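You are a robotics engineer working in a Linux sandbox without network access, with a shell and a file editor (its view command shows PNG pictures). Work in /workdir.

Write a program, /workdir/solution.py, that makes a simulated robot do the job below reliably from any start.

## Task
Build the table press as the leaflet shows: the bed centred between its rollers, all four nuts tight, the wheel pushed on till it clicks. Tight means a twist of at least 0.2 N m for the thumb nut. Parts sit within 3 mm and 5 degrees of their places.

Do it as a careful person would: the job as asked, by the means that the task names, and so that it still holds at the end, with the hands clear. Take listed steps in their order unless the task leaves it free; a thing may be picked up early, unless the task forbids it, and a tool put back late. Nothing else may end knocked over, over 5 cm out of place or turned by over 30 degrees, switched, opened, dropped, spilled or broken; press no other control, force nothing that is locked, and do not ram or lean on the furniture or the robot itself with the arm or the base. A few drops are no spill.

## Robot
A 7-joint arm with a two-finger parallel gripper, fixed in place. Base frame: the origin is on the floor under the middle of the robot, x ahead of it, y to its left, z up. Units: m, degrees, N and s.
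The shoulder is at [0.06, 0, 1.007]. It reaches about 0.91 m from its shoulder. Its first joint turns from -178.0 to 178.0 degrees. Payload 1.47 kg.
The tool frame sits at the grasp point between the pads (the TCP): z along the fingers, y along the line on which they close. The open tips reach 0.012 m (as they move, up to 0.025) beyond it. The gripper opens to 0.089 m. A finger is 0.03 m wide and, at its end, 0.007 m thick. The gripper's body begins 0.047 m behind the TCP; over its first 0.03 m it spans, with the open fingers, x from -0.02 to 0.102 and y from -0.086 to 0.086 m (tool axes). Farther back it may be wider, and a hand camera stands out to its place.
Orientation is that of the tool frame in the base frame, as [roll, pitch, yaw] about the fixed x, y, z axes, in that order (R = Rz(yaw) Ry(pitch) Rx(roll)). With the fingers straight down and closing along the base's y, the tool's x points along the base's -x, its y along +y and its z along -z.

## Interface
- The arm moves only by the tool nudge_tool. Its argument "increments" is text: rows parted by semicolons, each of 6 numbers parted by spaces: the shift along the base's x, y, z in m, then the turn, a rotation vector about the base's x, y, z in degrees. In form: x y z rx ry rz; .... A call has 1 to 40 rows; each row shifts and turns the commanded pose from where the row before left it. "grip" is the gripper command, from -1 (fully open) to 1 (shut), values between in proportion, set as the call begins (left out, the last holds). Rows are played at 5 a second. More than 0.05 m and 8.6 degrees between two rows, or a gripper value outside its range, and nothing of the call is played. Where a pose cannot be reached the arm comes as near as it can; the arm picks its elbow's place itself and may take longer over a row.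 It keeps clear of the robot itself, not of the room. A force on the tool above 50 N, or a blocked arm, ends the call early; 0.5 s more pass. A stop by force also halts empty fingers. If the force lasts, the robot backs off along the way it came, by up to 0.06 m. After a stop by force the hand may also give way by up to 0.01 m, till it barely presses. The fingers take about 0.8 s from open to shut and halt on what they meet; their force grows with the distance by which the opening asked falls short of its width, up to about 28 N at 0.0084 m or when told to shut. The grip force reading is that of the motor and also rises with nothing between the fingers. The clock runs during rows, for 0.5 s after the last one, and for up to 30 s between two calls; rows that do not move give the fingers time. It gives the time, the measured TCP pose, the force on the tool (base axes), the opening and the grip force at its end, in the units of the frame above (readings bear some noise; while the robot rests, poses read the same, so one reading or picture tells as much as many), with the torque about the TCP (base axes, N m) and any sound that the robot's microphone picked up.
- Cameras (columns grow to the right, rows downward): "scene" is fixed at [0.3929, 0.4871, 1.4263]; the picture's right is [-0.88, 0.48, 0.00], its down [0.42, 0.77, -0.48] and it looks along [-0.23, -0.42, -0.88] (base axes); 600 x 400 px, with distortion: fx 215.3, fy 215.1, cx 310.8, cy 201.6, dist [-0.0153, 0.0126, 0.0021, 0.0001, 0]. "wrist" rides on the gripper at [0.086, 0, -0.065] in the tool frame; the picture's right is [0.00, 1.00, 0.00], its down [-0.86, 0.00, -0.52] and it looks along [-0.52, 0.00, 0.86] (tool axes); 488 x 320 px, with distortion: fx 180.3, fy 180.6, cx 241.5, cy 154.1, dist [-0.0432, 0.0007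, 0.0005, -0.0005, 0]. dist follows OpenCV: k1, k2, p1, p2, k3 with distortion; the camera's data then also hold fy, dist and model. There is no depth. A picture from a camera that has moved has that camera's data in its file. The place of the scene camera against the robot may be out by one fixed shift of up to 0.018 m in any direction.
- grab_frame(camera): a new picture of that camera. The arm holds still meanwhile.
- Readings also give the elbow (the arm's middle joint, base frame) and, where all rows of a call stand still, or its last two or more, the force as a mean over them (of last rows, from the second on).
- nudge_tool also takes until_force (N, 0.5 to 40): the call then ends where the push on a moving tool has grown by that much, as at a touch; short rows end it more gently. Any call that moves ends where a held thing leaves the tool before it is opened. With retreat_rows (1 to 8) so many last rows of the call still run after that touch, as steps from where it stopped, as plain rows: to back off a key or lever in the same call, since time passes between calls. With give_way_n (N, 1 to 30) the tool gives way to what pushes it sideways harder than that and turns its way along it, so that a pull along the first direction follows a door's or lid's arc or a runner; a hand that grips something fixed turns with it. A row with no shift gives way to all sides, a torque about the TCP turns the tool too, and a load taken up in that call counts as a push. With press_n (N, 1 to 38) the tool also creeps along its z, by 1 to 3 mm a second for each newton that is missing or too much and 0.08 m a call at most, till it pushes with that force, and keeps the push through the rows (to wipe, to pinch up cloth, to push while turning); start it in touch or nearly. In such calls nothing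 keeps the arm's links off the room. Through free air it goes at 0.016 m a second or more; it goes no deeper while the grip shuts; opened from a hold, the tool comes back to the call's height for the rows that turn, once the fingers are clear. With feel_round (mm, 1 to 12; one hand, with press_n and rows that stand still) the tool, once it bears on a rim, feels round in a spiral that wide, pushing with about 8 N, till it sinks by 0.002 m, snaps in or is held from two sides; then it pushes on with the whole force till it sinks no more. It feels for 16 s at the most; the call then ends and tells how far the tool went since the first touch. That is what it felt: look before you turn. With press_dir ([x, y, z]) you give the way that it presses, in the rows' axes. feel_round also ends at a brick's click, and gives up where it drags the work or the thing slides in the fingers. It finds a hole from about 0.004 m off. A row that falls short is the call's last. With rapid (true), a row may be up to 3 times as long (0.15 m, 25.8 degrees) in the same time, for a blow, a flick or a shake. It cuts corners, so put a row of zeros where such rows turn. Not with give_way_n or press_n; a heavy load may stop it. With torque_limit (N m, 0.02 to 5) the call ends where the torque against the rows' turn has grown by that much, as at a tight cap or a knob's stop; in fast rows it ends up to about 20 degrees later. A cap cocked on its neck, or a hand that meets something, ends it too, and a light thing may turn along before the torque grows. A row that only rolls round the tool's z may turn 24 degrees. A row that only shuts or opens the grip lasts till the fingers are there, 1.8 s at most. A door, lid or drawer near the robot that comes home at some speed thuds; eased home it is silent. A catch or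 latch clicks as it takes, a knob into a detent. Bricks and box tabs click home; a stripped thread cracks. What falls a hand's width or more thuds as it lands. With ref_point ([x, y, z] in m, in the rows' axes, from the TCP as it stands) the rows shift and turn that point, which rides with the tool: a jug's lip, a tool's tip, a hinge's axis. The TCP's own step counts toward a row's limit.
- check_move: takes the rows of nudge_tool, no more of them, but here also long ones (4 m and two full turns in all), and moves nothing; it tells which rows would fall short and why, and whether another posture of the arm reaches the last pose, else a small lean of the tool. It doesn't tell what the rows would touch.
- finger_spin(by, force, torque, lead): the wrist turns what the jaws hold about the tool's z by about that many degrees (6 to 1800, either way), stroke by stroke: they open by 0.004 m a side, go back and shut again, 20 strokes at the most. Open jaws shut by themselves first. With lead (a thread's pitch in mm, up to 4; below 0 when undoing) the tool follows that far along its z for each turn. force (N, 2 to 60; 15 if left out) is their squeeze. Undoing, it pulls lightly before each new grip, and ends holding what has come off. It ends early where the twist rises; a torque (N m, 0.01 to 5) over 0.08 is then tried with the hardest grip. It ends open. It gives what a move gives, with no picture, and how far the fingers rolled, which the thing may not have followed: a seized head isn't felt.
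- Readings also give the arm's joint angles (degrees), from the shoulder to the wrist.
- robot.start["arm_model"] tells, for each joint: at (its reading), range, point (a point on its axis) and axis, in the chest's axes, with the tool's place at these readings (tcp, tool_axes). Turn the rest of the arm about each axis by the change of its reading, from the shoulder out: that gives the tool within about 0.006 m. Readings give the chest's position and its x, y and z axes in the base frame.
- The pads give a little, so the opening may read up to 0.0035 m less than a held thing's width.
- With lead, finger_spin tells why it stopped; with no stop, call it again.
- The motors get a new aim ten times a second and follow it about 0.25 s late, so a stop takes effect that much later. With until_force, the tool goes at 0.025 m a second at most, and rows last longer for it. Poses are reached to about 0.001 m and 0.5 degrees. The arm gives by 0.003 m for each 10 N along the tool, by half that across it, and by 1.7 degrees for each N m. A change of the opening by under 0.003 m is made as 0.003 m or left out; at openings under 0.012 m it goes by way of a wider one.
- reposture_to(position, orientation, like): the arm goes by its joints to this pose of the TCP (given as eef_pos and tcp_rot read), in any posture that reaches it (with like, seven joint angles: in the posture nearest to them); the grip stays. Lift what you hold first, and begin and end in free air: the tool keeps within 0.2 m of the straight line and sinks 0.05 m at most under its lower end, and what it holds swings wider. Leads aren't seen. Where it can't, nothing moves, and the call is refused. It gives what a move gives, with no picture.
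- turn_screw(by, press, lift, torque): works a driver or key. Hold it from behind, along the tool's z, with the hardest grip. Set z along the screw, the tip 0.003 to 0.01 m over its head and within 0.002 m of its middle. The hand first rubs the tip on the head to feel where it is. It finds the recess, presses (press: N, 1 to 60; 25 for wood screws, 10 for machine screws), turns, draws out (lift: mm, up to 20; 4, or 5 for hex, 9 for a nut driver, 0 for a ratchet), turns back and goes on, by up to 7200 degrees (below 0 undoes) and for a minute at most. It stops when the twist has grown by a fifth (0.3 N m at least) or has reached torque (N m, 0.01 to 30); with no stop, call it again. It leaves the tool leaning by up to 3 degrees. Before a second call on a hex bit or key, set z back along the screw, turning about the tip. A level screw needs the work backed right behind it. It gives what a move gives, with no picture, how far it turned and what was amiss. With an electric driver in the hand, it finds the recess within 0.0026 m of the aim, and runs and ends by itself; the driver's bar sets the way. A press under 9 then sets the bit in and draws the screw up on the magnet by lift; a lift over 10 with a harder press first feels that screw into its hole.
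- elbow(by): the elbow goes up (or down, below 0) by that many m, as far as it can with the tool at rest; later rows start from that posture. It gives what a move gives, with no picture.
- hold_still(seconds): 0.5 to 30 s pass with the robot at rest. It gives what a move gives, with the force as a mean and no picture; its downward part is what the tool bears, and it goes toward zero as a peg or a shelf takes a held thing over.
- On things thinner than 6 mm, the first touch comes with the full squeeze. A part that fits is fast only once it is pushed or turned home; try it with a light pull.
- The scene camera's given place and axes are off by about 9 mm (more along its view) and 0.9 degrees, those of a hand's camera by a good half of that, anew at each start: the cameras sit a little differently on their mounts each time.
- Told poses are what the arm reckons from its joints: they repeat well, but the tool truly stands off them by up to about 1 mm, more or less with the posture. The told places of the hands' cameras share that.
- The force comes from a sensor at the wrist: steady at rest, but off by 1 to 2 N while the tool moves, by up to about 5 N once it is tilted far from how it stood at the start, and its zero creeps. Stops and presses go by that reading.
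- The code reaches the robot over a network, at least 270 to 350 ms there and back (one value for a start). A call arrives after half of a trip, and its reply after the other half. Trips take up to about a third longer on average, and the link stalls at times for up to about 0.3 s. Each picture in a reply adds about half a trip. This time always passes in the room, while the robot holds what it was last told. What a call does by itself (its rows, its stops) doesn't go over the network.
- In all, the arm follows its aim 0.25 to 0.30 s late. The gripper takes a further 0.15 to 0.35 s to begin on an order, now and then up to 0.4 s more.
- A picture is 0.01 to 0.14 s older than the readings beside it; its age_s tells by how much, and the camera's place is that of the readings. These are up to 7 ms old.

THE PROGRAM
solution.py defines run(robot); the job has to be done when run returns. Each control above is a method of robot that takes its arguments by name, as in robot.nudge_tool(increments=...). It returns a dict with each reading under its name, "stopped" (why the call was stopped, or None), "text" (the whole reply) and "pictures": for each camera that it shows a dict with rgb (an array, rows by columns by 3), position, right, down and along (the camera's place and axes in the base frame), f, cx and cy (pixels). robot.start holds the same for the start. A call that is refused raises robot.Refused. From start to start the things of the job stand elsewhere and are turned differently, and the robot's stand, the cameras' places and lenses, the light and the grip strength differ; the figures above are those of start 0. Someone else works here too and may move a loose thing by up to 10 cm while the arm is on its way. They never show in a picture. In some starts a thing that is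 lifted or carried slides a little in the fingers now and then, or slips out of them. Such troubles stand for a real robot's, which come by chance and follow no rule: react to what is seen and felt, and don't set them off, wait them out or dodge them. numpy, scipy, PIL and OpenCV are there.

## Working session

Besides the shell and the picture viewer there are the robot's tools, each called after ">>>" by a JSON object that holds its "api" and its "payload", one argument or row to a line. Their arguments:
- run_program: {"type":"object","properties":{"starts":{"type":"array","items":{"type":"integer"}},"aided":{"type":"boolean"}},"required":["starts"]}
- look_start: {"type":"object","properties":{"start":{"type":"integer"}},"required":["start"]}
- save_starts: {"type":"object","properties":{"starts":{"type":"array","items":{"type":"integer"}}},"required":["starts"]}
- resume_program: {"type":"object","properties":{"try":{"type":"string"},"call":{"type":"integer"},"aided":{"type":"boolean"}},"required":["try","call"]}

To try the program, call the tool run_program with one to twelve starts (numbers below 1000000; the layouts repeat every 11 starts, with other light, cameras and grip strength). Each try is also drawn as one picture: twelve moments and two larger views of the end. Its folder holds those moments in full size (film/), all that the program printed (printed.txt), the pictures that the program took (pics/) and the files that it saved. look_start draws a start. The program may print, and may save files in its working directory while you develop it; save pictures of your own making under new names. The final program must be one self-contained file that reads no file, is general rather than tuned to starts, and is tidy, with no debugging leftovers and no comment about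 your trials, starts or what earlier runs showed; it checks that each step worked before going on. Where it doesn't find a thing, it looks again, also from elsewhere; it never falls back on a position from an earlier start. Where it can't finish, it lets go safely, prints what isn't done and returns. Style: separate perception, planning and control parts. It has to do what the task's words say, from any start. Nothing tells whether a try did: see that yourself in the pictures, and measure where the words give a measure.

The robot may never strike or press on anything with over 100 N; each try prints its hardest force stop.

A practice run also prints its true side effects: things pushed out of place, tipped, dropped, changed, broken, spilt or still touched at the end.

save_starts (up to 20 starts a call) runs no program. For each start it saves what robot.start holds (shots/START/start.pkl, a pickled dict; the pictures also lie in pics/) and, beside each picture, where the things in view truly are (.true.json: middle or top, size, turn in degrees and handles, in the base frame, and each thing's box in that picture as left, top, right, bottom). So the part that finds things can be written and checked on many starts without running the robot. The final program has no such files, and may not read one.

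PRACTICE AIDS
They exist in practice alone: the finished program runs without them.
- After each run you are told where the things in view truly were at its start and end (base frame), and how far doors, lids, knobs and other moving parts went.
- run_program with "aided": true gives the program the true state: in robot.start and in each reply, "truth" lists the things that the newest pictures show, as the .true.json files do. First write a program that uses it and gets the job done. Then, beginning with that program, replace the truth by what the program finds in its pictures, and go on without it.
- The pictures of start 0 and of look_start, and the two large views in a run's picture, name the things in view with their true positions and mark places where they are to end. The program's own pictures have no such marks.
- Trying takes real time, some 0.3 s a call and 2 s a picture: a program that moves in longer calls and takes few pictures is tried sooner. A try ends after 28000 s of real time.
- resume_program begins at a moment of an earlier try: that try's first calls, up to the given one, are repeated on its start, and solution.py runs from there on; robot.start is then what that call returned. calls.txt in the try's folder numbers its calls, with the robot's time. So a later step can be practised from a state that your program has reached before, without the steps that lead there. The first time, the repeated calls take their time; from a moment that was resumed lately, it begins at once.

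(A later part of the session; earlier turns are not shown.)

```bash
cd /workdir/dev && cat hooks.py; cat src/b_parts.py
```

```text
# ---- DEV HOOKS ----
import pickle, time, traceback, json, os
np.set_printoptions(precision=2, suppress=True, linewidth=200)
CFG = json.load(open('/workdir/dev/cfg.json'))
LOGF = open('log.txt', 'w'); NCALL = [0]; VIEWS = []; T0 = time.time(); JOB = [None]; CPU0 = time.process_time()
ALLP = [LEAFLET, BASE, BOARD, BED, FRAME, WHEEL, FELTED_ROLLER, BARE_ROLLER, BAR, NUT, BLOCK]
def L(*a): print('[%d]' % NCALL[0], *a, file=LOGF, flush=True)
def dpose(a, b):
    return np.r_[(b[:3, 3] - a[:3, 3]) @ a[:3, :3] * 1e3, np.degrees(rotation_vector(a[:3, :3].T @ b[:3, :3]))].round(2)
TRUTH = []
def truth_of(t):
    c = [x for x in TRUTH if x['name'].split()[-1] == t.part.name.split()[-1] and 'centre' in x]
    if not c: return ''
    x = min(c, key=lambda x: np.linalg.norm(x['centre'] - t.middle))
    return 'TRUE d%s tilt %s' % (((x['centre'] - t.middle) * 1e3).round().astype(int), x.get('tilt'))
class Spy:
    def __init__(s, r): s.r, s.start, s.Refused = r, r.start, r.Refused
    def __getattr__(s, n):
        def f(**k):
            out = getattr(s.r, n)(**k); NCALL[0] += 1
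            if n == 'grab_frame' and out.get('truth'): TRUTH[:] = out['truth']
            if n != 'grab_frame':
                rows = k.get('increments', '').count(';') + 1
                extra = [l for l in out['text'].split('\n') if not l.startswith(('time', 'eef_pos', 'tcp_rot', 'wrist_force', 'moment', 'gripper_', 'joint', 'elbow', 'chest'))]
                L('  .', n[:5], rows, {a: (round(b, 3) if isinstance(b, float) else b) for a, b in k.items() if a not in ('increments', 'position', 'orientation', 'like')}, 't%.0f' % out['time'],
                  (np.array(out['eef_pos']) * 1e3).round(1), 'F', np.array(out['wrist_force']), 'M', np.array(out['moment']), 'w%.1f' % (out['gripper_width'] * 1e3), 'j3 %.0f j7 %.0f' % (out['joint angles'][2], out['joint angles'][6]), ' | '.join(extra))
            return out
        return f
def wrap_(owner, name, after=None, before=None):
    g = globals(); f = getattr(owner, name) if owner else g[name]
    def w(*a, **k):
        pre = before(*a, **k) if before else None
        r = f(*a, **k)
        if after: after(r, pre, *a, **k)
        return r
    setattr(owner, name, w) if owner else g.__setitem__(name, w)
def things_(room): return [(ALLP.index(t.part), t.pose.copy(), t.score) for t in room.things]
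def onpic(v, pre, arm):
    v.index = len(VIEWS); j = JOB[0]
    VIEWS.append(dict(call=NCALL[0], pos=arm.tool[:3, 3].copy(), opening=arm.opening, load=arm.load and (ALLP.index(arm.load.thing.part), arm.load.pose.copy()),
                      mount=(arm.mount.told, arm.mount.place.copy(), arm.mount.neutral), things=j.room and things_(j.room)))
wrap_(Arm, 'picture', onpic)
def ix(views): return 'v' + ','.join(str(v.index) for v in views)
EVENTS = []
def ev(kind, views, items): EVENTS.append((kind, [v.index for v in views], [(ALLP.index(p), T.copy()) for p, T in items]))
wrap_(None, 'recognise', lambda r, pre, t, vs, room, *a: (L('recognise', t.part.name, r, ix(vs), 'score %.2f' % (t.score - 1), 'at', t.middle * 1e3, 'up', t.pose[2, :3], 'moved', (t.middle - pre) * 1e3, truth_of(t)), ev('rec', vs, [(t.part, t.pose)])), lambda t, *a: t.middle)
wrap_(None, 'still_there', lambda r, pre, t, v, room: (L('still_there', ix([v]), None if r is None else dpose(t.pose, r)), ev('still', [v], [(t.part, t.pose if r is None else r)])))
wrap_(None, 'measure_held', lambda r, pre, p, e, v, scr: (L('held', ix([v]), 'sup %.2f n %d' % (r.support, r.count), 'SLID' if r.play[0] > 1 else '', 'd', (carry(r.pose, p.shape.middle) - carry(e, p.shape.middle)) * 1e3, np.degrees(rotation_vector(r.pose[:3, :3] @ e[:3, :3].T))), ev('held', [v], [(p, v.tool @ r.pose)])))
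wrap_(Press, 'follow', lambda r, pre, p, vs, room, *a: (L('follow', ix(vs), r, dpose(pre, p.base.pose), 'z %.1f' % (p.base.pose[2, 3] * 1e3)), ev('follow', vs, [(t.part, t.pose) for t in p.things])), lambda p, *a: p.base.pose.copy())
def rel_(p, seat): return (carry(inverse(p.base.pose), p.fitted[seat].middle) - carry(seat.place, seat.part.shape.middle)) * 1e3
wrap_(Press, 'refine', lambda r, pre, p, seat, vs, room, play: (L('refine', seat.part.name, ix(vs), 'sup %.2f' % r, 'off', pre, '->', rel_(p, seat), 'ang %.1f' % p.misfit(seat)[2]), ev('refine', vs, [(seat.part, p.fitted[seat].pose)])), lambda p, seat, *a: rel_(p, seat))
wrap_(None, 'calibrate', lambda r, pre, b, vs, s: L('calibrate', r, ix(vs), dpose(vs[0].mount.told, vs[0].mount.place), b.pose[:3, 3] * 1e3, heading(b.pose[:3, 0])))
wrap_(None, 'take_stock', lambda r, pre, room, vs, kit: L('stock', r, ' | '.join('%s %.2f %s' % (t.part.name.split()[-1], t.score, (t.middle[:2] * 1e3).round().astype(int)) for t in room.things)))
def onplan(r, pre, arm, room, thing, *a):
    t, final = r
    L('plan', thing.part.name, 'final' if final else 'STAGED', t and 'cost %.1f w%.0f tip %s lean %.0f/%.0f' % (t.cost, t.hold.width * 1e3, (carry(t.grasp, [0, 0, tip_reach(t.hold.width)]) * 1e3).round(), *[angle_of((T @ t.grasp)[:3, 2], -Z) for T in (t.source, t.target)]), '%.1fs' % (time.time() - pre))
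wrap_(None, 'plan_fetch', onplan, lambda *a: time.time())
wrap_(Arm, 'feel_for_gap', lambda r, pre, arm, way, sh: L('FELT', r, 'after', (NCALL[0] - pre[1]) // 2, 'taps; shift in tool', dpose(pre[0], arm.tool)[:3]), lambda arm, *a: (arm.tool, NCALL[0]))
wrap_(Arm, 'give_way', before=lambda *a: L('BINDS'))
wrap_(Job, 'slide_in', lambda r, pre, j, seat, goal, *a: L('slid in', r, seat.part.name, 'end off goal (base axes)', (j.arm.tool[:3, 3] - goal[:3, 3]) @ j.press.base.pose[:3, :3] * 1e3, 'ang %.1f' % angle(goal, j.arm.tool)))
wrap_(Job, 'search_for', lambda r, pre, j, p: L('SEARCHED', p.name, '->', r.part.name, r.middle * 1e3, 'up', r.pose[2, :3], 'score %.2f' % (r.score - 1), truth_of(r)))
wrap_(None, 'sightings', lambda r, pre, p, vs, spot, rad, room: L('sightings', ix(vs[-5:]), spot * 1e3, rad, ' | '.join('%.2f %s' % (t.score, (t.middle * 1e3).round().astype(int)) for t in r[:5])))
def _free(j):
    e = __import__('sys').exc_info()[1]
    if not isinstance(e, Setback): L('Error', traceback.format_exc())
wrap_(Job, 'free_hand', before=_free)
_si = Setback.__init__
def _init(self, *a): L('SETBACK', *a); _si(self, *a)
Setback.__init__ = _init
class Halt(BaseException): pass
class Skip(BaseException): pass
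def snap(j, step, seat=None):
    if seat is None: return L('=== ' + step.__name__)
    k = SEATS.index(seat); L('=== seat', k, seat.part.name, 'real %.0fs cpu %.0fs' % (time.time() - T0, time.process_time() - CPU0))
    if j.arm.load is None and not os.path.exists('state%d.pkl' % k):
        m, K = j.arm.mount, j.arm.model
        pickle.dump(dict(call=NCALL[0], mount=vars(m), model=vars(K), room=(j.room.cells, j.room.bare, vars(j.room.clutter)), things=things_(j.room),
                         fitted={SEATS.index(s): j.room.things.index(t) for s, t in j.press.fitted.items()}), open('state%d.pkl' % k, 'wb'))
    if k >= CFG.get('stop', 99): raise Halt()
    if CFG.get('skipnuts') and seat.part is NUT: raise Skip()
wrap_(Job, 'persist', before=snap)
wrap_(Job, 'secure', lambda r, pre, j, seat, g: L('SEATED', seat.part.name, rel_(j.press, seat).round(1), 'ang %.1f' % j.press.misfit(seat)[2]))
wrap_(Job, 'centre_bed', before=lambda j, t: L('NOTE bed', rel_(j.press, BED_SEAT).round(1)))
wrap_(None, 'plan_elbow_room', lambda r, pre, a, room, p, *x: r and L('NOTE drag', dpose(p.base.pose, r[-1])))
wrap_(Press, 'find_again', lambda r, pre, p, vs, room: L('NOTE find_again', r, ix(vs), dpose(pre, p.base.pose)), lambda p, *a: p.base.pose.copy())
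wrap_(None, 'plan_carry', lambda r, pre, *a: L('carry', len(r[0])) if r else L('NOTE carried high'))
DROP = dict(pending=False, budget=None, rng=None)
if CFG.get('drops'):
    TRIES = 4
    def _arm_drop(legs, pre, *a):
        if DROP['pending'] and legs and JOB[0].arm.load:
            DROP['budget'] = DROP['rng'].uniform(0.03, 0.97) * sum(distance(p, q) for leg in legs for p, q in zip(leg, leg[1:])); DROP['pending'] = False
    wrap_(None, 'plan_route', _arm_drop); wrap_(None, 'plan_carry', _arm_drop)
    _play = Arm.play
    def play(self, poses, **o):
        if DROP['budget'] is None or not self.load: return _play(self, poses, **o)
        cum = np.cumsum([distance(p, q) for p, q in zip([self.tool, *poses], poses)])
        if cum[-1] < DROP['budget']:
            DROP['budget'] -= cum[-1]; return _play(self, poses, **o)
        k = int(np.argmax(cum >= DROP['budget'])); DROP['budget'] = None
        if k: _play(self, poses[:k])
        rest = [self.tool, *poses[k:k + 3]]; rest = [rest[0], *(s for p, q in zip(rest, rest[1:]) for s in straight(p, q, 0.048, 8.4))]
        L('NOTE DROP', self.load.thing.part.name, 'at', (self.load.thing.middle * 1e3).round(), 'in base', (carry(inverse(JOB[0].press.base.pose), self.load.thing.middle) * 1e3).round())
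        self.read(self.call('nudge_tool', increments=rows_through(rest), grip=1 - 2 * min(self.load.width + 0.007, WIDEST) / WIDEST))
        self.read(self.call('nudge_tool', increments='0 0 0 0 0 0', grip=1))
        if self.opening < self.load.width - 3 * MM: self.lose_hold()
        return _play(self, list(poses[k + 2:]) or list(poses[-1:]), **o)
    Arm.play = play
    def tighten(self, seat):
        self.arm.spin(400); self.let_go(); self.press.fitted[seat].pose = self.press.target(seat); self.sound(seat)
    Job.tighten = tighten
    _home = Press.is_home
    Press.is_home = lambda p, seat: seat.part is NUT or _home(p, seat)
    def build(self):
        DROP['rng'] = np.random.default_rng(CFG['drops'] + int(abs(self.arm.angles).sum() * 1000))
        if self.press is None: self.persist(self.survey)
        for seat in SEATS[len(self.done):]:
            k = SEATS.index(seat)
            if any(c not in self.press.fitted for c in seat.carriers): continue
            DROP['pending'], DROP['budget'] = DROP['rng'].random() < CFG.get('odds', {}).get(str(k), 1), None
            try: self.persist(self.fit, seat); self.done.append(seat)
            except Setback: L('NOTE GAVE UP', k, seat.part.name); print('GAVE UP', k); self.press.fitted.pop(seat, None); self.arm.dropped = None
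        DROP['pending'] = False
        if BED_SEAT in self.press.fitted: self.persist(self.finish)
    Job.build = build
def restore(robot, f):
    s = pickle.load(open(f, 'rb')); NCALL[0] = s['call']
    a = Arm.__new__(Arm); a.robot, a.load, a.dropped, a.clicked, a.shut = robot, None, None, False, False
    a.model = Kinematics.__new__(Kinematics); vars(a.model).update(s['model']); a.model.limits[0] = np.minimum(a.model.limits[0], MAST_BEARING); a.mount = Mount(np.eye(4)); vars(a.mount).update(s['mount'])
    a.read(robot.start if 'eef_pos' in robot.start else robot.hold_still(seconds=0.5))
    keep = Arm.__init__; Arm.__init__ = lambda self, r: vars(self).update(vars(a)); j = Job(robot); Arm.__init__ = keep
    j.room = Room.__new__(Room); j.room.cells, j.room.bare, cl = s['room']; j.room.clutter = Solids(**cl) if isinstance(cl, dict) else Solids(); j.room.inland = inland(j.room.bare); j.room.things = [Thing(ALLP[k], T, c) for k, T, c in s['things']]
    j.press = Press(j.room.all(BASE)[0]); j.press.fitted = {SEATS[k]: j.room.things[i] for k, i in s['fitted'].items()}; j.done = list(j.press.fitted)
    return j
def run(robot):
    robot = Spy(robot)
    j = JOB[0] = restore(robot, CFG['resume']) if CFG.get('resume') else Job(robot)
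    try:
        if CFG.get('exec'): exec(open(CFG['exec']).read(), dict(globals(), j=j, arm=j.arm, robot=robot))
        else:
            try: j.build()
            except Skip: j.done = SEATS[:13]; j.build()
            print('BUILT')
    except Halt: pass
    except Exception as e:
        L('Error', traceback.format_exc()); print('EXC', repr(e)[:200])
    L('end real %.0fs cpu %.0fs rss %d MB' % (time.time() - T0, time.process_time() - CPU0, __import__('resource').getrusage(0).ru_maxrss // 1024))
    pickle.dump((VIEWS, EVENTS), open('views.pkl', 'wb'))


# ---- the parts, as measured (mm) ----

BENCH_HEIGHT = 0.740
BOARD_HEIGHT = 0.748
BENCH = box(4000, 4000, (-200, 0)).at(shift(0, 0, BENCH_HEIGHT))
SIDES = (1, -1)
STUDS = [(66 * sx, 42 * sy) for sx in SIDES for sy in SIDES]
ONE_WAY = (pose(),)
HALF_TURN = (pose(), turn(Z, 180))
QUARTER_TURNS = tuple(turn(Z, a) for a in range(0, 360, 90))


@dataclass(eq=False)
class Part:
    """A kind of part."""
    name: str
    shape: Shape
    swatches: dict                  # its colours, the chief one first, and where it shows them
    alike: tuple = HALF_TURN        # turns that leave it as it was
    ups: tuple = (Z,)               # its own directions that point up when it lies still
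    round_about: object = None      # an axis about which its turn doesn't matter
    holds: list = field(default_factory=list)
    weight: float = 0.1             # kg, roughly
    usual_ups: int = 1              # how many of the ups need no fall to come about
    heights: tuple = (BENCH_HEIGHT, BOARD_HEIGHT)   # at which its underside may lie

    @property
    def colour(self):
        return next(iter(self.swatches))


@dataclass(eq=False)
class Hold:
    """Where the pads can close on a part: along `axis`, on a patch of faces `width` apart."""
    axis: np.ndarray
    width: float
    patch: Solids
    cost: float = 0.0
    exact: bool = True              # or else the part may swivel as the pads close


def _base():
    plate = box(168.6, 149.2, (1, 14.8))
    label = box(70, (-69.5, -57), (14.7, 16.2))
    studs = [rod((x, y, 14), (x, y, 129), 7.6) for x, y in STUDS]
    swatches = {'grey': box(168, 149, (14, 16)), 'label': label}
    return Part('base', Shape([plate, label, *studs], spacing=3), swatches, ONE_WAY, heights=(BENCH_HEIGHT,))


def _frame():
    cheeks = [box(16, (7.5 * s, 53.8 * s), (0, 89.6)) for s in SIDES]
    ledges = [box((7.5, 18.7), (21 * s, 53 * s), (28, 37.6)) for s in SIDES]
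    holes = [rod((0, 42 * s, 0), (0, 42 * s, 89.6), 9) for s in SIDES]
    holds = [Hold(X, 16 * MM, joined(cheeks))]
    holds += [Hold(Y, 46.5 * MM, box(16, (7.5 * s, 54 * s), (45, 90)), 2) for s in SIDES]
    return Part('side frame', Shape([*cheeks, box(16, 15.1, (0, 14.4)), *ledges], holes, 2.5),
                {'green': joined(cheeks)}, ONE_WAY, ups=(Z, X, -X, Y, -Y), holds=holds, weight=0.5)


def _roller(name, colour, right_end, alike):
    body = rod((-50.2, 0, 0), (50.2, 0, 0), 31.9)
    solids = [body, rod((-56, 0, 0), (56, 0, 0), 20.7), rod((-77, 0, 0), (right_end, 0, 0), 13.8)]
    swatches = {colour: body, 'steel': rod((80, 0, 0), (96, 0, 0), 13)} if right_end > 80 else {colour: body}
    return Part(name, Shape(solids), swatches, alike, round_about=X, holds=[Hold(Y, 32 * MM, box(34, 32, 2))], weight=0.7)


def _bed():
    plate = box(111.7, 189.5, (0, 5.7))
    handles = [box(42.6, (82.9 * s, 93.6 * s), (5, 23.2)) for s in SIDES]
    holds = [Hold(Y, 12 * MM, box(44, (82.3 * s, 94.3 * s), (6, 24))) for s in SIDES]
    return Part('bed', Shape([plate, *handles], spacing=3), {'brown': box(111, 180, (4, 5.7))}, holds=holds, weight=0.3,
                heights=(BENCH_HEIGHT, BOARD_HEIGHT, BOARD_HEIGHT + 12 * MM))


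def _block():
    solids = [box(16.5, 13.7, (0, 21.6))] + [box((8.5 * s, 11.3 * s), 21.6, (5.2, 21.6)) for s in SIDES]
    holds = [Hold(X, 23 * MM, box(23, 22, (5, 22))), Hold(Y, 22 * MM, box(23, 22, (5, 22)))]
    for yaw in (15, 30, 45, 60, 75, -15, -30, -45, -60, -75):
        axis = turn(Z, yaw)[:3, 0]
        holds.append(Hold(axis, np.abs(axis) @ [23, 22, 0] * MM, box(3, 3, (5, 22)), 2, exact=False))
    return Part('bearing block', Shape(solids, spacing=1.2), {'brass': joined(solids)}, ups=(Z, Y, X, -Z), holds=holds,
                usual_ups=4)


def _bar():
    body = box(16, 108, (0, 9.8))
    solids = [body, rod((0, 0, 9), (0, 0, 18), 5.9), rod((0, 0, 17.1), (0, 0, 25), 14.8)]
    holes = [rod((0, 42 * s, 0), (0, 42 * s, 9.8), 9.1) for s in SIDES]
    holds = [Hold(X, 16 * MM, box(16, 108, (0, 10))), Hold(Y, 15 * MM, box(3, 15, (17, 26)), 2),
             Hold(Z, 26 * MM, box(11, 11, (0, 26)), exact=False)]
    return Part('bridge bar', Shape(solids, holes, 1.5), {'black': body}, ups=(Z, X), holds=holds, usual_ups=2)


def _nut():
    body = rod((0, 0, 4.5), (0, 0, 14.6), 26.4)
    shape = Shape([body, rod((0, 0, 0), (0, 0, 5), 16)], [rod((0, 0, 0), (0, 0, 14.6), 8.1)], 1.2)
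    return Part('thumb nut', shape, {'brass': body}, ONE_WAY, (Z, -Z, X), Z, [Hold(Y, 26.3 * MM, box(7, 26, (4.5, 14.6)))])


def _wheel():
    hub = rod((0, 0, 0), (0, 0, 33), 27.7)
    ends = [(34 * sx, 34 * sy, 8) for sx in SIDES for sy in SIDES]
    knobs = [ball(end, 15) for end in ends]
    solids = [hub, *knobs] + [rod((0, 0, 8), end, 6.8) for end in ends]
    holds = [Hold(axis, 28 * MM, box(*(4 + 24 * axis[:2]), (2, 33))) for axis in (X, Y)]
    return Part('star wheel', Shape(solids, spacing=1.5), {'red': hub, 'black': joined(knobs)}, QUARTER_TURNS, (Z, -Z),
                holds=holds, weight=0.2)


def _leaflet():
    sheet, margin = (box(420, 2, (0, top)).at(turn(X, -29)) for top in (303, 30))
    return Part('leaflet', Shape([sheet], spacing=8), {'white': margin}, ONE_WAY, heights=(BENCH_HEIGHT,))


BASE, FRAME, BED, BLOCK, BAR, NUT, WHEEL = _base(), _frame(), _bed(), _block(), _bar(), _nut(), _wheel()
BARE_ROLLER = _roller('bare roller', 'steel', 77, HALF_TURN)
FELTED_ROLLER = _roller('felted roller', 'felt', 97.2, ONE_WAY)
BOARD = Part('board', Shape([box(270, 310, (0, 8))], spacing=8), {'wood': box(270, 310, (7, 8))}, heights=(BENCH_HEIGHT,))
LEAFLET = _leaflet()

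# What belongs on the bench, and how many; those that are easiest to tell come first.
LANDMARKS = [((LEAFLET,), 1), ((BASE,), 1)]
KIT = [*LANDMARKS, ((BOARD,), 2), ((BED,), 1), ((FRAME,), 2), ((WHEEL,), 1), ((FELTED_ROLLER,), 1), ((BARE_ROLLER,), 1),
       ((BAR,), 2), ((NUT, BLOCK), 6)]


def look_alikes(part):
    return next(parts for parts, _ in KIT if part in parts)


# ---- the leaflet's steps, in the base's frame (mm) ----

@dataclass(eq=False)
class Seat:
    """Where a part belongs. It comes in against `way`, and passes each rim at some height above the seat."""
    part: Part
    place: np.ndarray
    rims: dict                  # height: the directions in which the part may miss the gap there
    carriers: tuple = ()        # the seats of the parts that carry it, if not the base
    way: np.ndarray = field(default_factory=Z.copy)

    @property
    def entry(self):
        return max(self.rims) * MM


def _seats():
    def at(*place):
        return shift(np.array(place) * MM)

    frames = tuple(Seat(FRAME, at(66 * s, 0, 16) @ turn(Z, 90 + 90 * s), {113: (X, Y)}) for s in (-1, 1))
    return [*frames,
            Seat(BARE_ROLLER, at(0, 0, 38), {78: (X,), 72: (Y,)}, frames),
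            Seat(BED, at(0, 0, 54), {75: (X,), 52: (X,)}, frames),
            Seat(FELTED_ROLLER, at(0, 0, 76), {40: (X,), 34: (Y,)}, frames),
            *(Seat(BLOCK, at(66 * s, 0, 83), {23: (Y,), 17.8: (X,)}, (frame,)) for s, frame in zip((-1, 1), frames)),
            *(Seat(BAR, at(66 * s, 0, 106), {23: (X, Y)}) for s in (-1, 1)),
            *(Seat(NUT, at(x, y, 116), {13: (X, Y)}) for x, y in STUDS),
            Seat(WHEEL, at(80, 0, 76) @ turn(Y, 90), {18: (Y, Z)}, frames[1:], X)]


SEATS = _seats()
BED_SEAT = next(seat for seat in SEATS if seat.part is BED)


# ---- the hand, in the tool's frame (mm) ----

WIDEST = 0.0889
PADS = 0.015 * Z        # about where the fingertips hold things


def tip_reach(opening):
    """How far the fingertips reach beyond the grasp point; the fingers swing on links."""
    return np.sqrt(0.055 ** 2 - (opening / 2 - 0.009) ** 2) - 0.0299


def fingers(opening):
    tip, inner = tip_reach(opening) / MM, opening / 2 / MM
    knee = 53 - 9 * (opening / WIDEST) ** 2
    steps = [(30, 0, 7, -14, 0), (30, 0, 10, -39, -14), (36, 4, 20, -75, -39),
             (20, 20, 32, -75, -48), (20, 30, knee - 9, -110, -55), (20, 30, knee, -100, -62)]
    return joined(box(wide, (s * (inner + a), s * (inner + b)), (tip + top, tip + end))
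                  for wide, a, b, top, end in steps for s in SIDES)


@functools.lru_cache(None)
def hand(opening):
    """The fingers, the links, the body, the camera on its stalk and the wrist."""
    return joined([fingers(opening), box(42, 104, (-77, -47)), box(66, 104, (-110, -77)), box(78, 108, (-180, -110)),
                   box((-60, -30), 40, (-122, -76)), box((70, 112), 30, (-108, -58)), box((35, 85), 10, (-135, -85)),
                   box(84, 84, (-290, -180))])


@functools.lru_cache(None)
def hand_in_view(opening):
    return (fingers(opening) + box(40, 104, (-100, -47))).grown(1.2 * MM)
```

```bash
cd /workdir/dev && cat src/f_plan.py
```

```text
# =============================================================================
# 3. Planning
# =============================================================================

CRUISING_HEIGHT = BENCH_HEIGHT + 0.165      # the hand travels above all that may stand on the bench
CARRYING_ROOM = 0.02                        # but it keeps a load this close over what is below
BACK_OFF = 0.05                             # from where the hand goes straight in to a grasp
NEAR_MISS = 1.2 * MM                        # the least room that the fingers should leave
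GRAZING = -2 * MM                           # and the least where a loose part can't be had otherwise
DETOURS = [(0, 0), (0, 0.04), (0.04, 0.09), (0.04, -0.04), (0.08, 0.16), (0.14, 0.24)]     # farther up, and inward
MAST_BEARING = 112                          # where the arm would meet the scene camera's mast
UNREACHABLE = 1000.0


def obstacles(room, *without):
    return BENCH + room.solids(*without).boxed()


def room_left(solids, poses, others, enough=0.03):
    """The room that some solids leave to others at each of many poses."""
    poses = np.reshape(poses, (-1, 4, 4))
    return solids.at_each(poses).gaps(others, enough).reshape(len(poses), len(solids)).min(1)


class Kinematics:
    """The arm with its elbow up, in the upright plane through the shoulder and the wrist."""

    def __init__(self, model, chest, tool, mast_side):
        self.home, self.limits, self.tool = np.array(model['at']), np.array(model['range']), tool
        self.limits[0, int(mast_side > 0)] = mast_side * MAST_BEARING
        self.points, self.axes = carry(chest, model['point']), unit(model['axis']) @ chest[:3, :3].T
        self.shoulder = self.points[0]

    def chain(self, angles):
        """For rows of joint angles: the tool's poses, and the joints' places and axes."""
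        turned = np.radians(np.reshape(angles, (-1, 7)) - self.home)[..., None, None]
        motion, points, axes = np.tile(np.eye(4), (len(turned), 1, 1)), [], []
        for k, (point, axis) in enumerate(zip(self.points, self.axes)):
            points.append(motion[:, :3, :3] @ point + motion[:, :3, 3])
            axes.append(motion[:, :3, :3] @ axis)
            spin = np.zeros((4, 4))
            spin[:3, :3] = np.cross(np.eye(3), axis)
            spin[:3, 3] = np.cross(point, axis)
            motion = motion @ (np.eye(4) + np.sin(turned[:, k]) * spin + (1 - np.cos(turned[:, k])) * (spin @ spin))
        return motion @ self.tool, np.stack(points, 1), np.stack(axes, 1)

    def solve(self, tools):
        """Joint angles for tool poses, and how awkward each posture is."""
        tools = np.reshape(tools, (-1, 4, 4))
        wrist = tools[:, :3, 3] - 0.25 * tools[:, :3, 2] - self.shoulder
        facing = np.degrees(np.arctan2(wrist[:, 1], wrist[:, 0]))
        roll = np.degrees(np.arctan2(tools[:, 1, 0] + tools[:, 0, 1], tools[:, 0, 0] - tools[:, 1, 1]))
        angles = np.tile([0.0, 15, 0, 85, 0, 70, 0], (len(tools), 1))
        angles[:, 0], angles[:, 6] = facing, wrap(facing - roll)
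        free = [0, 1, 3, 4, 5, 6]
        for _ in range(16):
            reached, points, axes = self.chain(angles)
            swing = np.cross(reached[:, :3, :3], tools[:, :3, :3], axis=1).sum(2) / 2
            miss = np.c_[tools[:, :3, 3] - reached[:, :3, 3], 0.3 * swing]
            effect = np.concatenate([np.cross(axes, reached[:, None, :3, 3] - points), 0.3 * axes], 2)[:, free]
            step = np.degrees(np.linalg.solve(effect @ np.swapaxes(effect, 1, 2) + 1e-4 * np.eye(6), effect @ miss[..., None]))[..., 0]
            angles[:, free] += step / np.maximum(np.abs(step).max(1, keepdims=True) / 25, 1)
        angles[:, 6] = wrap(angles[:, 6])
        elbow, twisted, bent, rolled = angles[:, 3], np.abs(angles[:, 4]), angles[:, 5], np.abs(angles[:, 6])
        excess = np.array([(70 - elbow) / 35, (twisted - 40) / 40, (40 - bent) / 25, (bent - 125) / 25, (rolled - 100) / 45])
        lean = np.degrees(np.arccos(np.clip(-tools[:, 2, 2], -1, 1)))
        awkward = (np.maximum(excess, 0) ** 2).sum(0) + (lean / 45) ** 2
        possible = ((np.linalg.norm(miss, axis=1) < 0.2 * MM) & (elbow > 36) & (bent > 12) & (rolled < 170)
                    & (angles > self.limits[:, 0] + 4).all(1) & (angles < self.limits[:, 1] - 4).all(1))
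        return angles, np.where(possible, awkward, UNREACHABLE)

    def forearm_room(self, angles, others):
        """The room that the forearm and the wrist's bend leave, for rows of joint angles."""
        _, points, axes = self.chain(angles)
        along, across = axes[:, 4], axes[:, 5]
        wrists = np.tile(np.eye(4), (len(points), 1, 1))
        wrists[:, :3] = np.stack([np.cross(across, along), across, along, points[:, 4]], -1)
        return room_left(box(100, 100, (-380, 0)) + box(110, 150, 110), wrists, others)

    def outward(self, point):
        return unit((point - self.shoulder) * [1, 1, 0])


# ---- paths ----

def lowest(solids, tool):
    return -solids.at(tool).extent(-Z)


def eased(rows):
    """Shares of a way of so many rows at full speed, easing in and out."""
    return (1 - np.cos(np.linspace(0, np.pi, int(1.7 * rows) + 3))) / 2


def line(arm, start, goal, step=0.04):
    """Tool poses and joint angles along a straight leg."""
    tools = np.array([blend(start, goal, share) for share in eased(distance(start, goal) / step)])
    return tools, arm.solve(tools)[0]


def swing(arm, start, goal, step=0.04):
    """Tool poses and joint angles along a leg on which all the joints turn evenly."""
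    first, last = arm.solve([start, goal])[0]
    tools = arm.chain(np.linspace(first, last, 6))[0]
    rows = sum(max(distance(a, b), angle(a, b) * 0.0053) for a, b in zip(tools, tools[1:])) / step
    angles = first + eased(rows)[:, None] * (last - first)
    return arm.chain(angles)[0], angles


def plan_route(arm, start, goal, body, others):
    """Legs, each a row of tool poses, along which the hand and its load clear everything; or None."""
    def spare(tools, angles):
        return min(room_left(body, tools, others).min(), arm.forearm_room(angles, others).min())

    def ways_up(tool, margin):
        """Clear ways to the cruising height, as (rank, bend, top): straight up to the bend, and on from there."""
        rise = max(CRUISING_HEIGHT - lowest(body, tool), 0)
        bends = np.array([shift(share * rise * Z) @ tool for share in (0, 0.35, 0.7)])
        tops = np.array([shift((rise + extra) * Z - inward * arm.outward(tool[:3, 3])) @ tool for extra, inward in DETOURS])
        bends = [bend for bend in bends[arm.solve(bends)[1] < UNREACHABLE] if spare(*line(arm, tool, bend, 0.02)) >= margin]
        for rank in np.flatnonzero(arm.solve(tops)[1] < UNREACHABLE):
            clear = (bend for bend in bends or [tool] if spare(*line(arm, bend, tops[rank], 0.02)) >= margin)
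            yield from ((rank, bend, tops[rank]) for bend in itertools.islice(clear, 1))

    ends = np.array([spare(tool, arm.solve(tool)[0]) for tool in (start, goal)])
    for caution in (1, 0.4):
        margins = np.minimum(0.015, ends - 0.3 * np.abs(ends) - 1 * MM)
        margins = np.minimum(margins, caution * margins)
        if distance(start, goal) < 0.2 and spare(*swing(arm, start, goal, 0.02)) >= margins.min():
            return [swing(arm, start, goal)[0]]
        pairs = itertools.product(ways_up(start, margins[0]), ways_up(goal, margins[1]))
        for (_, leaving, up), (_, coming, down) in sorted(pairs, key=lambda pair: pair[0][0] + pair[1][0]):
            if spare(*swing(arm, up, down, 0.02)) >= 0.008 + 0.014 * caution:
                legs = [line(arm, start, leaving), line(arm, leaving, up), swing(arm, up, down),
                        line(arm, down, coming), line(arm, coming, goal)]
                return [tools for tools, angles in legs if np.ptp(angles, axis=0).max() > 0.05]
    return None


def sidestep(tool, body, others):
    """The pose at or beside one, and within a straight move of it, that has the most room above it."""
    def spare(start, goal):
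        return room_left(body, straight(start, goal, 0.008), others, 0.01).min()

    here = room_left(body, tool, others, 0.005)[0]
    steps = [shift(side * far) @ tool for far in (0, 0.025, 0.05) for side in ring(1, 0.5)]
    return max((step for step in steps if spare(tool, step) > here - 1 * MM), key=lambda step: spare(step, shift(0.12 * Z) @ step))


def safest_track(arm, room, thing, start, goal):
    """Spots from one to another, over which a thing that slips has the least fall and stays at hand."""
    cells, radius = room.cells[::3, ::3], thing.part.shape.radius
    spots, below = at_height(cells, 0), room.solids(thing, BOARD)
    tall = sum(below.cross(spots + height * Z, spots + Z).any(1) for height in (0.01, 0.04, 0.07, 0.1)).reshape(cells.shape[:2])
    tall = ndimage.gaussian_filter(ndimage.maximum_filter(1.0 * tall, 2 * int(radius / (4 * CELL)) + 3), 1.2)
    brink = np.maximum(0.07 + 0.7 * radius - room.inland[::3, ::3], 0)
    remote = np.maximum(np.abs(np.linalg.norm(cells - arm.shoulder[:2], axis=-1) - 0.52) - 0.2, 0)
    risk = 1 + 2 * tall + 70 * brink + 40 * remote
    first, last = (np.unravel_index(np.linalg.norm(cells - end[:2], axis=-1).argmin(), risk.shape) for end in (start, goal))
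    steps, total = list(itertools.product((-1, 0, 1), repeat=2)), np.full(risk.shape, np.inf)
    total[last] = 0
    for _ in total:
        total = np.min([np.roll(total, step, (0, 1)) + risk * np.hypot(*step) for step in steps], axis=0)
    track = [first]
    while track[-1] != last:
        track.append(min((tuple(np.add(track[-1], step) % len(total)) for step in steps), key=total.__getitem__))
    smooth = ndimage.gaussian_filter1d(cells[tuple(np.transpose(track))], 1.5, axis=0, mode='nearest')
    return np.vstack([start[:2], smooth[1:-1], goal[:2]])


def skimming(tools, body, others):
    """A row of tool poses, each sunk or raised till the hand and its load keep close over what is below."""
    start, goal, tools, along = tools[0], tools[-1], tools.copy(), np.arange(len(tools)) * 6 * MM
    ends = room_left(body, [start, goal], others) - 1 * MM
    margins = np.minimum(CARRYING_ROOM, np.minimum(ends[0] + 0.5 * along, ends[1] + 0.5 * along[::-1]))
    needed = np.full(len(tools), BENCH_HEIGHT + 0.4)
    for step in 0.2 / 2 ** np.arange(8):
        tools[:, 2, 3] = needed - step
        needed -= step * (room_left(body, tools, others) >= margins)
    needed[[0, -1]] = start[2, 3], goal[2, 3]
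    tools[:, 2, 3] = (needed - 2 * np.abs(along[:, None] - along)).max(1)
    return np.array([start, *straight(start, tools[0], 0.01), *tools[1:-1], *straight(goal, tools[-1], 0.01)[::-1], goal])


def plan_carry(arm, room, thing, start, goal, body):
    """One low leg for a thing in the fingers, as near to the safest track as the arm can keep; or None."""
    others, middle = obstacles(room, thing), carry(inverse(start), thing.middle)
    track = safest_track(arm, room, thing, thing.middle, carry(goal, middle))
    first, last = arm.solve([start, goal])[0]
    count = max(2 * len(track), int(np.abs(last - first).max() / 2))
    swung = arm.chain(np.linspace(first, last, count))[0]
    aside = ndimage.zoom(track, (count / len(track), 1), order=1, mode='nearest') - (swung @ np.r_[middle, 1])[:, :2]
    for share in (1, 0.5, 0):
        tools = skimming(np.array([shift(*share * offset, 0) for offset in aside]) @ swung, body, others)
        angles, awkward = arm.solve(tools)
        spare = np.minimum(room_left(body, tools, others), arm.forearm_room(angles, others))
        if (spare.min() > min(0.008, *spare[[0, -1]] - 2 * MM) and awkward.max() < UNREACHABLE
                and np.abs(np.diff(angles, axis=0)).max() < 30):
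            return [tools]
    return None


# ---- viewpoints ----

def tool_facing(outward, lean, sway=0, roll=0):
    """The tool pointing down, leaning outward and sideways, with its camera rolled from the outer side."""
    side = np.cross(Z, outward)
    return turn(side, -lean) @ turn(outward, sway) @ turn(Z, roll) @ pose(np.c_[outward, -side, -Z])


def survey_poses(arm, mount, round_number):
    """Tool poses from which the camera sweeps the bench; later rounds look from elsewhere."""
    rings = [[(0.45, 27, range(10, 90, 25)), (0.62, 36, range(92, 0, -22))],
             [(0.52, 36, range(-25, 120, 24)), (0.66, 30, range(103, -20, -22))],
             [(0.45, 27, range(-110, 140, 30)), (0.62, 36, range(125, -120, -30))]][round_number]
    poses = []
    for radius, lean, bearings in rings:
        for bearing in bearings:
            outward = turn(Z, bearing)[:3, 0]
            tool = tool_facing(outward, lean)
            eye = arm.shoulder * [1, 1, 0] + radius * outward + (BENCH_HEIGHT + 0.37) * Z
            poses.append(shift(eye - carry(tool, mount.place[:3, 3])) @ tool)
    return poses


def viewpoints(arm, mount, point, span, body, others, count, avoid=()):
    """Tool poses from which the camera sees a point from well-spread sides."""
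    outward, tools = arm.outward(point), []
    for lean, sway, roll, farther in itertools.product((-20, 0, 20, 40, 55), (-25, 0, 25), range(-120, 121, 30), (0, 0.03, 0.06, 0.11)):
        tool = tool_facing(outward, lean, sway, roll)
        tools.append((shift(point - carry(tool @ mount.place, [0, -0.1 * span, span + farther])) @ tool, farther))
    tools, farther = (np.array(column) for column in zip(*tools))
    angles, awkward = arm.solve(tools)
    eyes = (tools @ mount.place)[:, :3, 3]
    sights = unit(eyes - point)
    cost = awkward + 14 * farther + 3 * np.maximum(0.6 - sights[:, 2], 0)
    good = np.flatnonzero(awkward < UNREACHABLE)
    good = good[room_left(body, tools[good], others) > 0.022]
    good = good[arm.forearm_room(angles[good], others) > 0.022]
    hidden = others.cross(point + 0.02 * sights[good], eyes[good])[:, ~others.grown(3 * MM).cross(point[None], point + 1e-7)[0]]
    cost[good] += 3 * hidden.any(1)
    chosen, taken = [], [unit(eye - point) for eye in avoid]
    while len(chosen) < min(count, len(good)):
        apart = np.degrees(np.arccos(np.clip(sights[good] @ np.reshape(taken, (-1, 3)).T, -1, 1))).min(1, initial=50)
        preference = 0 if taken else 0.3 * np.abs(np.abs(angles[good, 6]) - 60) / 60
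        chosen.append(good[(cost[good] + preference + 4 * (1 - apart / 50) ** 2).argmin()])
        taken.append(sights[chosen[-1]])
    return [tools[k] for k in sorted(chosen, key=lambda k: angles[k, 6])]


# ---- grasps ----

ASIDE = np.r_[-48:-15:6, -12:13:3, 18:49:6] * MM        # places of the pads' middle beside that of a patch
BITES = np.r_[4:13:1.5, 15:34:4] * MM                   # and depths of their tips


@dataclass(eq=False)
class GraspFamily:
    """Grasps that differ only in where the pads lie: the tool's poses in the part's frame, and their merits."""
    hold: Hold
    tools: np.ndarray
    shallow: np.ndarray         # a cost for a short bite
    lever: np.ndarray           # from the middle of the contact to the middle of the part
< truncated lines 266-287 >
...hape.solids.boxed()
    for hold, side, slant in itertools.product(part.holds, SIDES, np.arange(0, 360, 7.5 if part in (WHEEL, BLOCK) else 15)):
        ahead = turn(hold.axis, slant)[:3, :3] @ (X if hold.axis[2] else -Z)
        axes = np.c_[np.cross(side * hold.axis, ahead), side * hold.axis, ahead]
        spots = np.vstack([centre + list(itertools.product(*(spread(h, 1.5 * MM) for h in half * (hold.axis < 1))))
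                           for centre, half in zip(hold.patch.centre, hold.patch.half)]) @ axes
        across, level, deep = spots.T
        rows = []
        for x, bite in itertools.product(across.mean() + ASIDE, BITES):
            under = np.abs(across - x) < 14 * MM
            tip = deep[under].min(initial=1) + bite
            touched = spots[under & (deep < tip - 1 * MM)]
            if len(touched) >= 6:
                tool = pose(axes, axes @ [x, level.mean(), tip - tip_reach(hold.width)])
                aside = (touched[:, 0].mean() - x) / (12 * MM)
                rows.append((tool, hold.cost + (5 * MM / bite) ** 2 + 0.3 * aside ** 2,
                             part.shape.centroid - axes @ touched.mean(0), np.linalg.norm(touched.std(0))))
        tools, shallow, lever, span = (np.array(column) for column in zip(*rows))
        fits = room_left(hand(opened(hold.width)), going_in(tools), own, 0.003).reshape(4, -1).min(0) > NEAR_MISS
        fits &= room_left(hand(opened(hold.width, 1 * MM)), tools, own, 0.003) > 0.5 * MM
        if fits.any():
            families.append(GraspFamily(hold, tools[fits], shallow[fits], lever[fits], span[fits]))
    return families


def equal_poses(part, where, round_about=None):
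    """All the poses, in steps of 15 degrees for what is round, that place a part as one pose does."""
    axis = part.round_about if round_about is None else round_about
    if axis is None:
        return np.array([where @ t for t in part.alike])
    flips = [t for t in part.alike if angle_of(t[:3, :3] @ axis, axis) > 90] + [pose()]
    return np.array([where @ t @ turn(axis, a) for t in flips for a in range(0, 360, 15)])


@dataclass(eq=False)
class Station:
    """Where a part is taken or put: its equal poses, and the straight way along which it leaves or comes."""
    poses: np.ndarray
    way: np.ndarray
    others: Solids
    exact: bool = False         # no grasp in which the part may swivel
    spun: bool = False          # only grasps along the part's axis

    def __post_init__(self):
        self.known, self.served = {}, {}

    def reachable(self, arm, families):
        """For each family of grasps, the poses that the arm can serve, as (awkwardness, index), best first."""
        new = [family for family in families if family not in self.served]
        if new:
            tools = self.poses[None] @ np.array([family.shallowest for family in new])[:, None]
            allowed = np.array([family.hold.exact or not self.exact for family in new])
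            downward = np.nonzero((tools[..., 2, 2] < (-0.99 if self.spun else -0.3)) & allowed[:, None])
            awkward = np.full(tools.shape[:2], UNREACHABLE)
            if len(downward[0]):
                awkward[downward] = arm.solve(tools[downward])[1]
            for family, row in zip(new, awkward):
                self.served[family] = sorted((cost, k) for k, cost in enumerate(row) if cost < UNREACHABLE)
        return [self.served[family] for family in families]

    def costs(self, part, family, k):
        """What each grasp of a family costs at one of the poses, for lack of room and for the twist of the weight."""
        if (family, k) not in self.known:
            where, least = self.poses[k], NEAR_MISS if self.exact else GRAZING
            tools = where @ family.tools
            spare = room_left(hand(opened(family.hold.width)), tools, self.others, 0.005)
            if self.spun:
                spare[np.linalg.norm(family.tools[:, :2, 3], axis=1) > 1 * MM] = least
            free = np.flatnonzero(spare > least)
            if len(free):
                poses = [*going_in(tools[free])[1:], *(shift(self.way * share) @ tools[free] for share in (0.3, 0.6, 1))]
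                along = room_left(hand(opened(family.hold.width)), np.array(poses), self.others, 0.005).reshape(len(poses), -1)
                spare[free] = np.minimum(spare[free], along.min(0))
            lever = np.abs(np.cross(family.lever, where[2, :3]) @ family.tools[0, :3, 1])
            twisting = (0.15 + part.weight) * (lever + 4 * MM) / family.span
            cramped = 0.4 * (1 - spare / 0.005) ** 2 + np.where(spare < NEAR_MISS, 6 + 2 * (NEAR_MISS - spare) / MM, 0)
            self.known[family, k] = np.where(spare > least, twisting + cramped, UNREACHABLE)
        return self.known[family, k]

    def serves(self, arm, tools):
        """For each of some grasps, whether the arm can go in to it and along the way."""
        angles, awkward = arm.solve([tools, tools @ shift(0, 0, -BACK_OFF), shift(self.way) @ tools])
        good = (awkward < UNREACHABLE) & (arm.forearm_room(angles, self.others) > 0.008)
        return good.reshape(3, -1).all(0) & (np.ptp(angles[:, 6].reshape(3, -1), axis=0) < 90)


@dataclass(eq=False)
class Transfer:
    """How a part is taken from one pose to another."""
    cost: float
    hold: Hold
    grasp: np.ndarray
    source: np.ndarray
    target: np.ndarray
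    lift: np.ndarray


def plan_transfer(arm, part, source, target, shunned=(), families=None, limit=30.0):
    """The best one grasp that serves two stations, but for tool poses that are shunned; or None."""
    def is_shunned(take):
        return any(angle(take, tool) < 10 and distance(take, tool) < 0.01 for tool in shunned)

    families = grasp_families(part) if families is None else families
    options = [(take + put, family, i, j)
               for family, takes, puts in zip(families, source.reachable(arm, families), target.reachable(arm, families))
               for (take, i), (put, j) in itertools.product(takes, puts)]
    best = None
    for awkward, family, i, j in sorted(options, key=lambda option: option[0]):
        if awkward > limit - 0.3:
            break
        costs = awkward + family.shallow + source.costs(part, family, i)
        if costs.min() < limit:
            costs = costs + target.costs(part, family, j)
        cheap = [k for k in np.argsort(costs)[:24] if costs[k] < limit and not is_shunned(source.poses[i] @ family.tools[k])]
        if cheap:
            served = source.serves(arm, source.poses[i] @ family.tools[cheap]) & target.serves(arm, target.poses[j] @ family.tools[cheap])
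            if served.any():
                k = cheap[served.argmax()]
                best, limit = Transfer(costs[k], family.hold, family.tools[k], source.poses[i], target.poses[j], source.way), costs[k]
    return best


def taking(part, where, others):
    """The station of a loose part, which is lifted till it is clear of what is round it."""
    rises = np.r_[0.03, 0.02, 0.01, 0.04:0.135:0.01]
    clear = room_left(part.shape.solids, [shift(rise * Z) @ where for rise in rises], others) > 0.5 * MM
    return Station(equal_poses(part, where), rises[clear.argmax()] * Z, others)


def seating(seat, press, others):
    poses = equal_poses(seat.part, press.target(seat), Z if seat.part is WHEEL else None)
    return Station(poses, press.way(seat) * (seat.entry + 0.007), others, True, seat.part is NUT)


def staging_spots(arm, room, thing):
    """A few bare places on the bench within easy reach, the best first."""
    cells = room.cells.reshape(-1, 2)
    taken = room.solids(thing).grown(4 * MM).contain(at_height(cells, 4 * MM))
    free = room.bare & ~taken.reshape(room.bare.shape)
    margin = cv2.distanceTransform(free.astype(np.uint8), cv2.DIST_L2, 5).ravel() * CELL
    reach = np.linalg.norm(cells - arm.shoulder[:2], axis=1)
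    merit = np.minimum(margin, thing.part.shape.radius + 0.045) - 0.25 * np.maximum(np.abs(reach - 0.5) - 0.08, 0)
    merit -= 0.3 * np.maximum(thing.part.shape.radius + 0.06 - room.inland.ravel(), 0)
    merit[margin < 0.7 * thing.part.shape.radius + 6 * MM] = -1
    spots = []
    while len(spots) < 3 and merit.max() > -1:
        spots.append(cells[merit.argmax()])
        merit[np.linalg.norm(cells - spots[-1], axis=1) < 0.12] = -1
    return spots


def plan_staging(arm, room, thing, target, shunned=()):
    """The first of two or three transfers by which a part reaches its target over a bare place, and their cost."""
    part, others = thing.part, obstacles(room, thing)
    source, best = taking(part, thing.pose, others), (None, UNREACHABLE)

    def stations(spot, ups):
        poses = [shift(*spot, BENCH_HEIGHT) @ lying for lying in lying_poses(part, ups)[::4]]
        spare = room_left(part.shape.solids, np.array(poses), room.solids(thing))
        return [taking(part, where, others) for where, gap in zip(poses, spare) if gap > 5 * MM]

    def cheapest(start, middles, onward, avoid=()):
        firsts = [(plan_transfer(arm, part, start, middle, avoid), middle) for middle in middles]
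        found = (None, UNREACHABLE)
        for first, middle in sorted((pair for pair in firsts if pair[0]), key=lambda pair: pair[0].cost):
            if first.cost + 3 < found[1]:
                found = min(found, (first, first.cost + onward(middle)), key=lambda pair: pair[1])
        return found

    def home(station):
        transfer = plan_transfer(arm, part, station, target)
        return transfer.cost if transfer else UNREACHABLE

    for spot in staging_spots(arm, room, thing):
        upright = stations(spot, [Z])
        found = cheapest(source, upright, home, shunned)
        if found[1] > 10 and angle_of(thing.pose[:3, 2], Z) > 45:
            sideways = stations(spot, [up for up in part.ups if up[2] == 0])
            found = min(found, cheapest(source, sideways, lambda station: 2 + cheapest(station, upright, home)[1], shunned),
                        key=lambda pair: pair[1])
        best = min(best, found, key=lambda pair: pair[1])
        if best[1] < 12:
            break
    return best


def plan_tumble(arm, room, thing, shunned=()):
    """The transfer that leaves a part on a bare place as nearly upright as can be, to fall the rest of the way; or None."""
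    part, others = thing.part, obstacles(room, thing)
    source, families = taking(part, thing.pose, others), grasp_families(part)
    families = [family for family, takes in zip(families, source.reachable(arm, families))
                if any(source.costs(part, family, k).min() < UNREACHABLE for _, k in takes)]
    for spot, limit, tilt in itertools.product(staging_spots(arm, room, thing)[:2], (16, 30), range(0, 181, 15)):
        ups = [carry(turn(Z, azimuth) @ turn(X, tilt), Z) for azimuth in range(0, 360, 45 if tilt % 180 else 360)]
        poses = np.array([shift(*spot, BENCH_HEIGHT) @ lying for lying in lying_poses(part, ups)[::4]])
        poses = poses[room_left(part.shape.solids, poses, room.solids(thing)) > 5 * MM]
        transfer = plan_transfer(arm, part, source, Station(poses, 0.03 * Z, others), shunned, families, limit)
        if transfer:
            return transfer
    return None


def plan_fetch(arm, room, thing, target, shunned=()):
    """The next transfer that brings a thing nearer to its target, and whether it ends there; or None."""
    direct = plan_transfer(arm, thing.part, taking(thing.part, thing.pose, obstacles(room, thing)), target, shunned)
    if direct is None or direct.cost > 6:
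        staged, cost = plan_staging(arm, room, thing, target, shunned)
        if staged and (direct is None or cost < direct.cost):
            return staged, False
    return (direct, True) if direct else (plan_tumble(arm, room, thing, shunned), False)


def plan_parking(arm, room, thing, held, body):
    """A pose on a bare place in which a thing can be set down as it is held; or None."""
    others = obstacles(room, thing)
    for spot in staging_spots(arm, room, thing):
        poses = np.array([shift(*spot, BENCH_HEIGHT) @ turn(Z, yaw) @ lying_poses(thing.part, [up])[0]
                          for up in thing.part.ups[:thing.part.usual_ups] for yaw in range(0, 360, 15)])
        poses = np.array([nearest_alike(thing.part, where, turn(Z, heading(where[:3, 0]) - heading(thing.pose[:3, 0])) @ thing.pose)
                          for where in poses])
        tools = poses @ inverse(held)
        cost = arm.solve(tools)[1] + 40 * (room_left(body, tools, others) < 0.5 * MM)
        cost += 40 * (room_left(thing.part.shape.solids, poses, room.solids(thing)) < 4 * MM)
        if cost.min() < 40:
            return poses[cost.argmin()]
    return None


def plan_elbow_room(arm, room, press, tool, body):
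    """Poses along which the hand can draw the press till the wheel's seat is within its reach; none if it already is."""
    start, seat = press.base.pose, SEATS[-1]
    finished = joined([BASE.shape.solids] + [other.part.shape.solids.at(other.place) for other in SEATS[:-1]]).boxed()
    staying, loose = BENCH + solids_of(room.all(LEAFLET, BOARD)), room.solids(*press.things)
    sources = [taking(WHEEL, wheel.pose, staying) for wheel in room.all(WHEEL)]
    moves = sorted(itertools.product((0, -0.025, -0.045, -0.065, -0.085), (0, 0.02, -0.02), (0, 14, -14, 27, -27)),
                   key=lambda move: np.hypot(*move[:2]) + abs(move[2]) * MM)
    best = (UNREACHABLE, [])
    for source, (x, y, yaw) in itertools.product(sources, moves):
        where = start @ shift(x, y, 0) @ turn(Z, yaw)
        path = straight(start, where, 3 * MM, 1.5) if x or y or yaw else []
        effort = 4 * bool(path) + 40 * np.hypot(x, y)
        if effort + 3 > best[0]:
            break
        if path:
            tools = np.array(path) @ inverse(start) @ tool
            if (room_left(BASE.shape.solids, path[1:], loose).min() < min(4 * MM, room_left(BASE.shape.solids, start, loose)[0])
                    or room_left(body, tools, loose).min() < 4 * MM or arm.solve(tools)[1].max() > 10
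                    or room.inside_edge(BASE.shape.solids.at(where).centre).min() < 0.025):
                continue
        target = Station(equal_poses(WHEEL, where @ seat.place, Z), where[:3, :3] @ seat.way * (seat.entry + 0.012),
                         staying.grown(2 * MM) + finished.at(where), True)
        transfer = plan_transfer(arm, WHEEL, source, target)
        if transfer and transfer.cost + effort < best[0]:
            best = (transfer.cost + effort, path)
    return best[1]


def search_pattern(directions):
    """Shifts, the smallest first, among which a part that has missed a gap finds it."""
    if len(directions) == 1:
        return [directions[0] * side * step * 0.6 * MM for step in range(1, 6) for side in SIDES]
    rings = ((0.8, 6), (1.6, 12), (2.5, 16))
    return [radius * MM * (np.cos(a) * directions[0] + np.sin(a) * directions[1])
            for radius, count in rings for a in np.arange(count) * 2 * np.pi / count]
```

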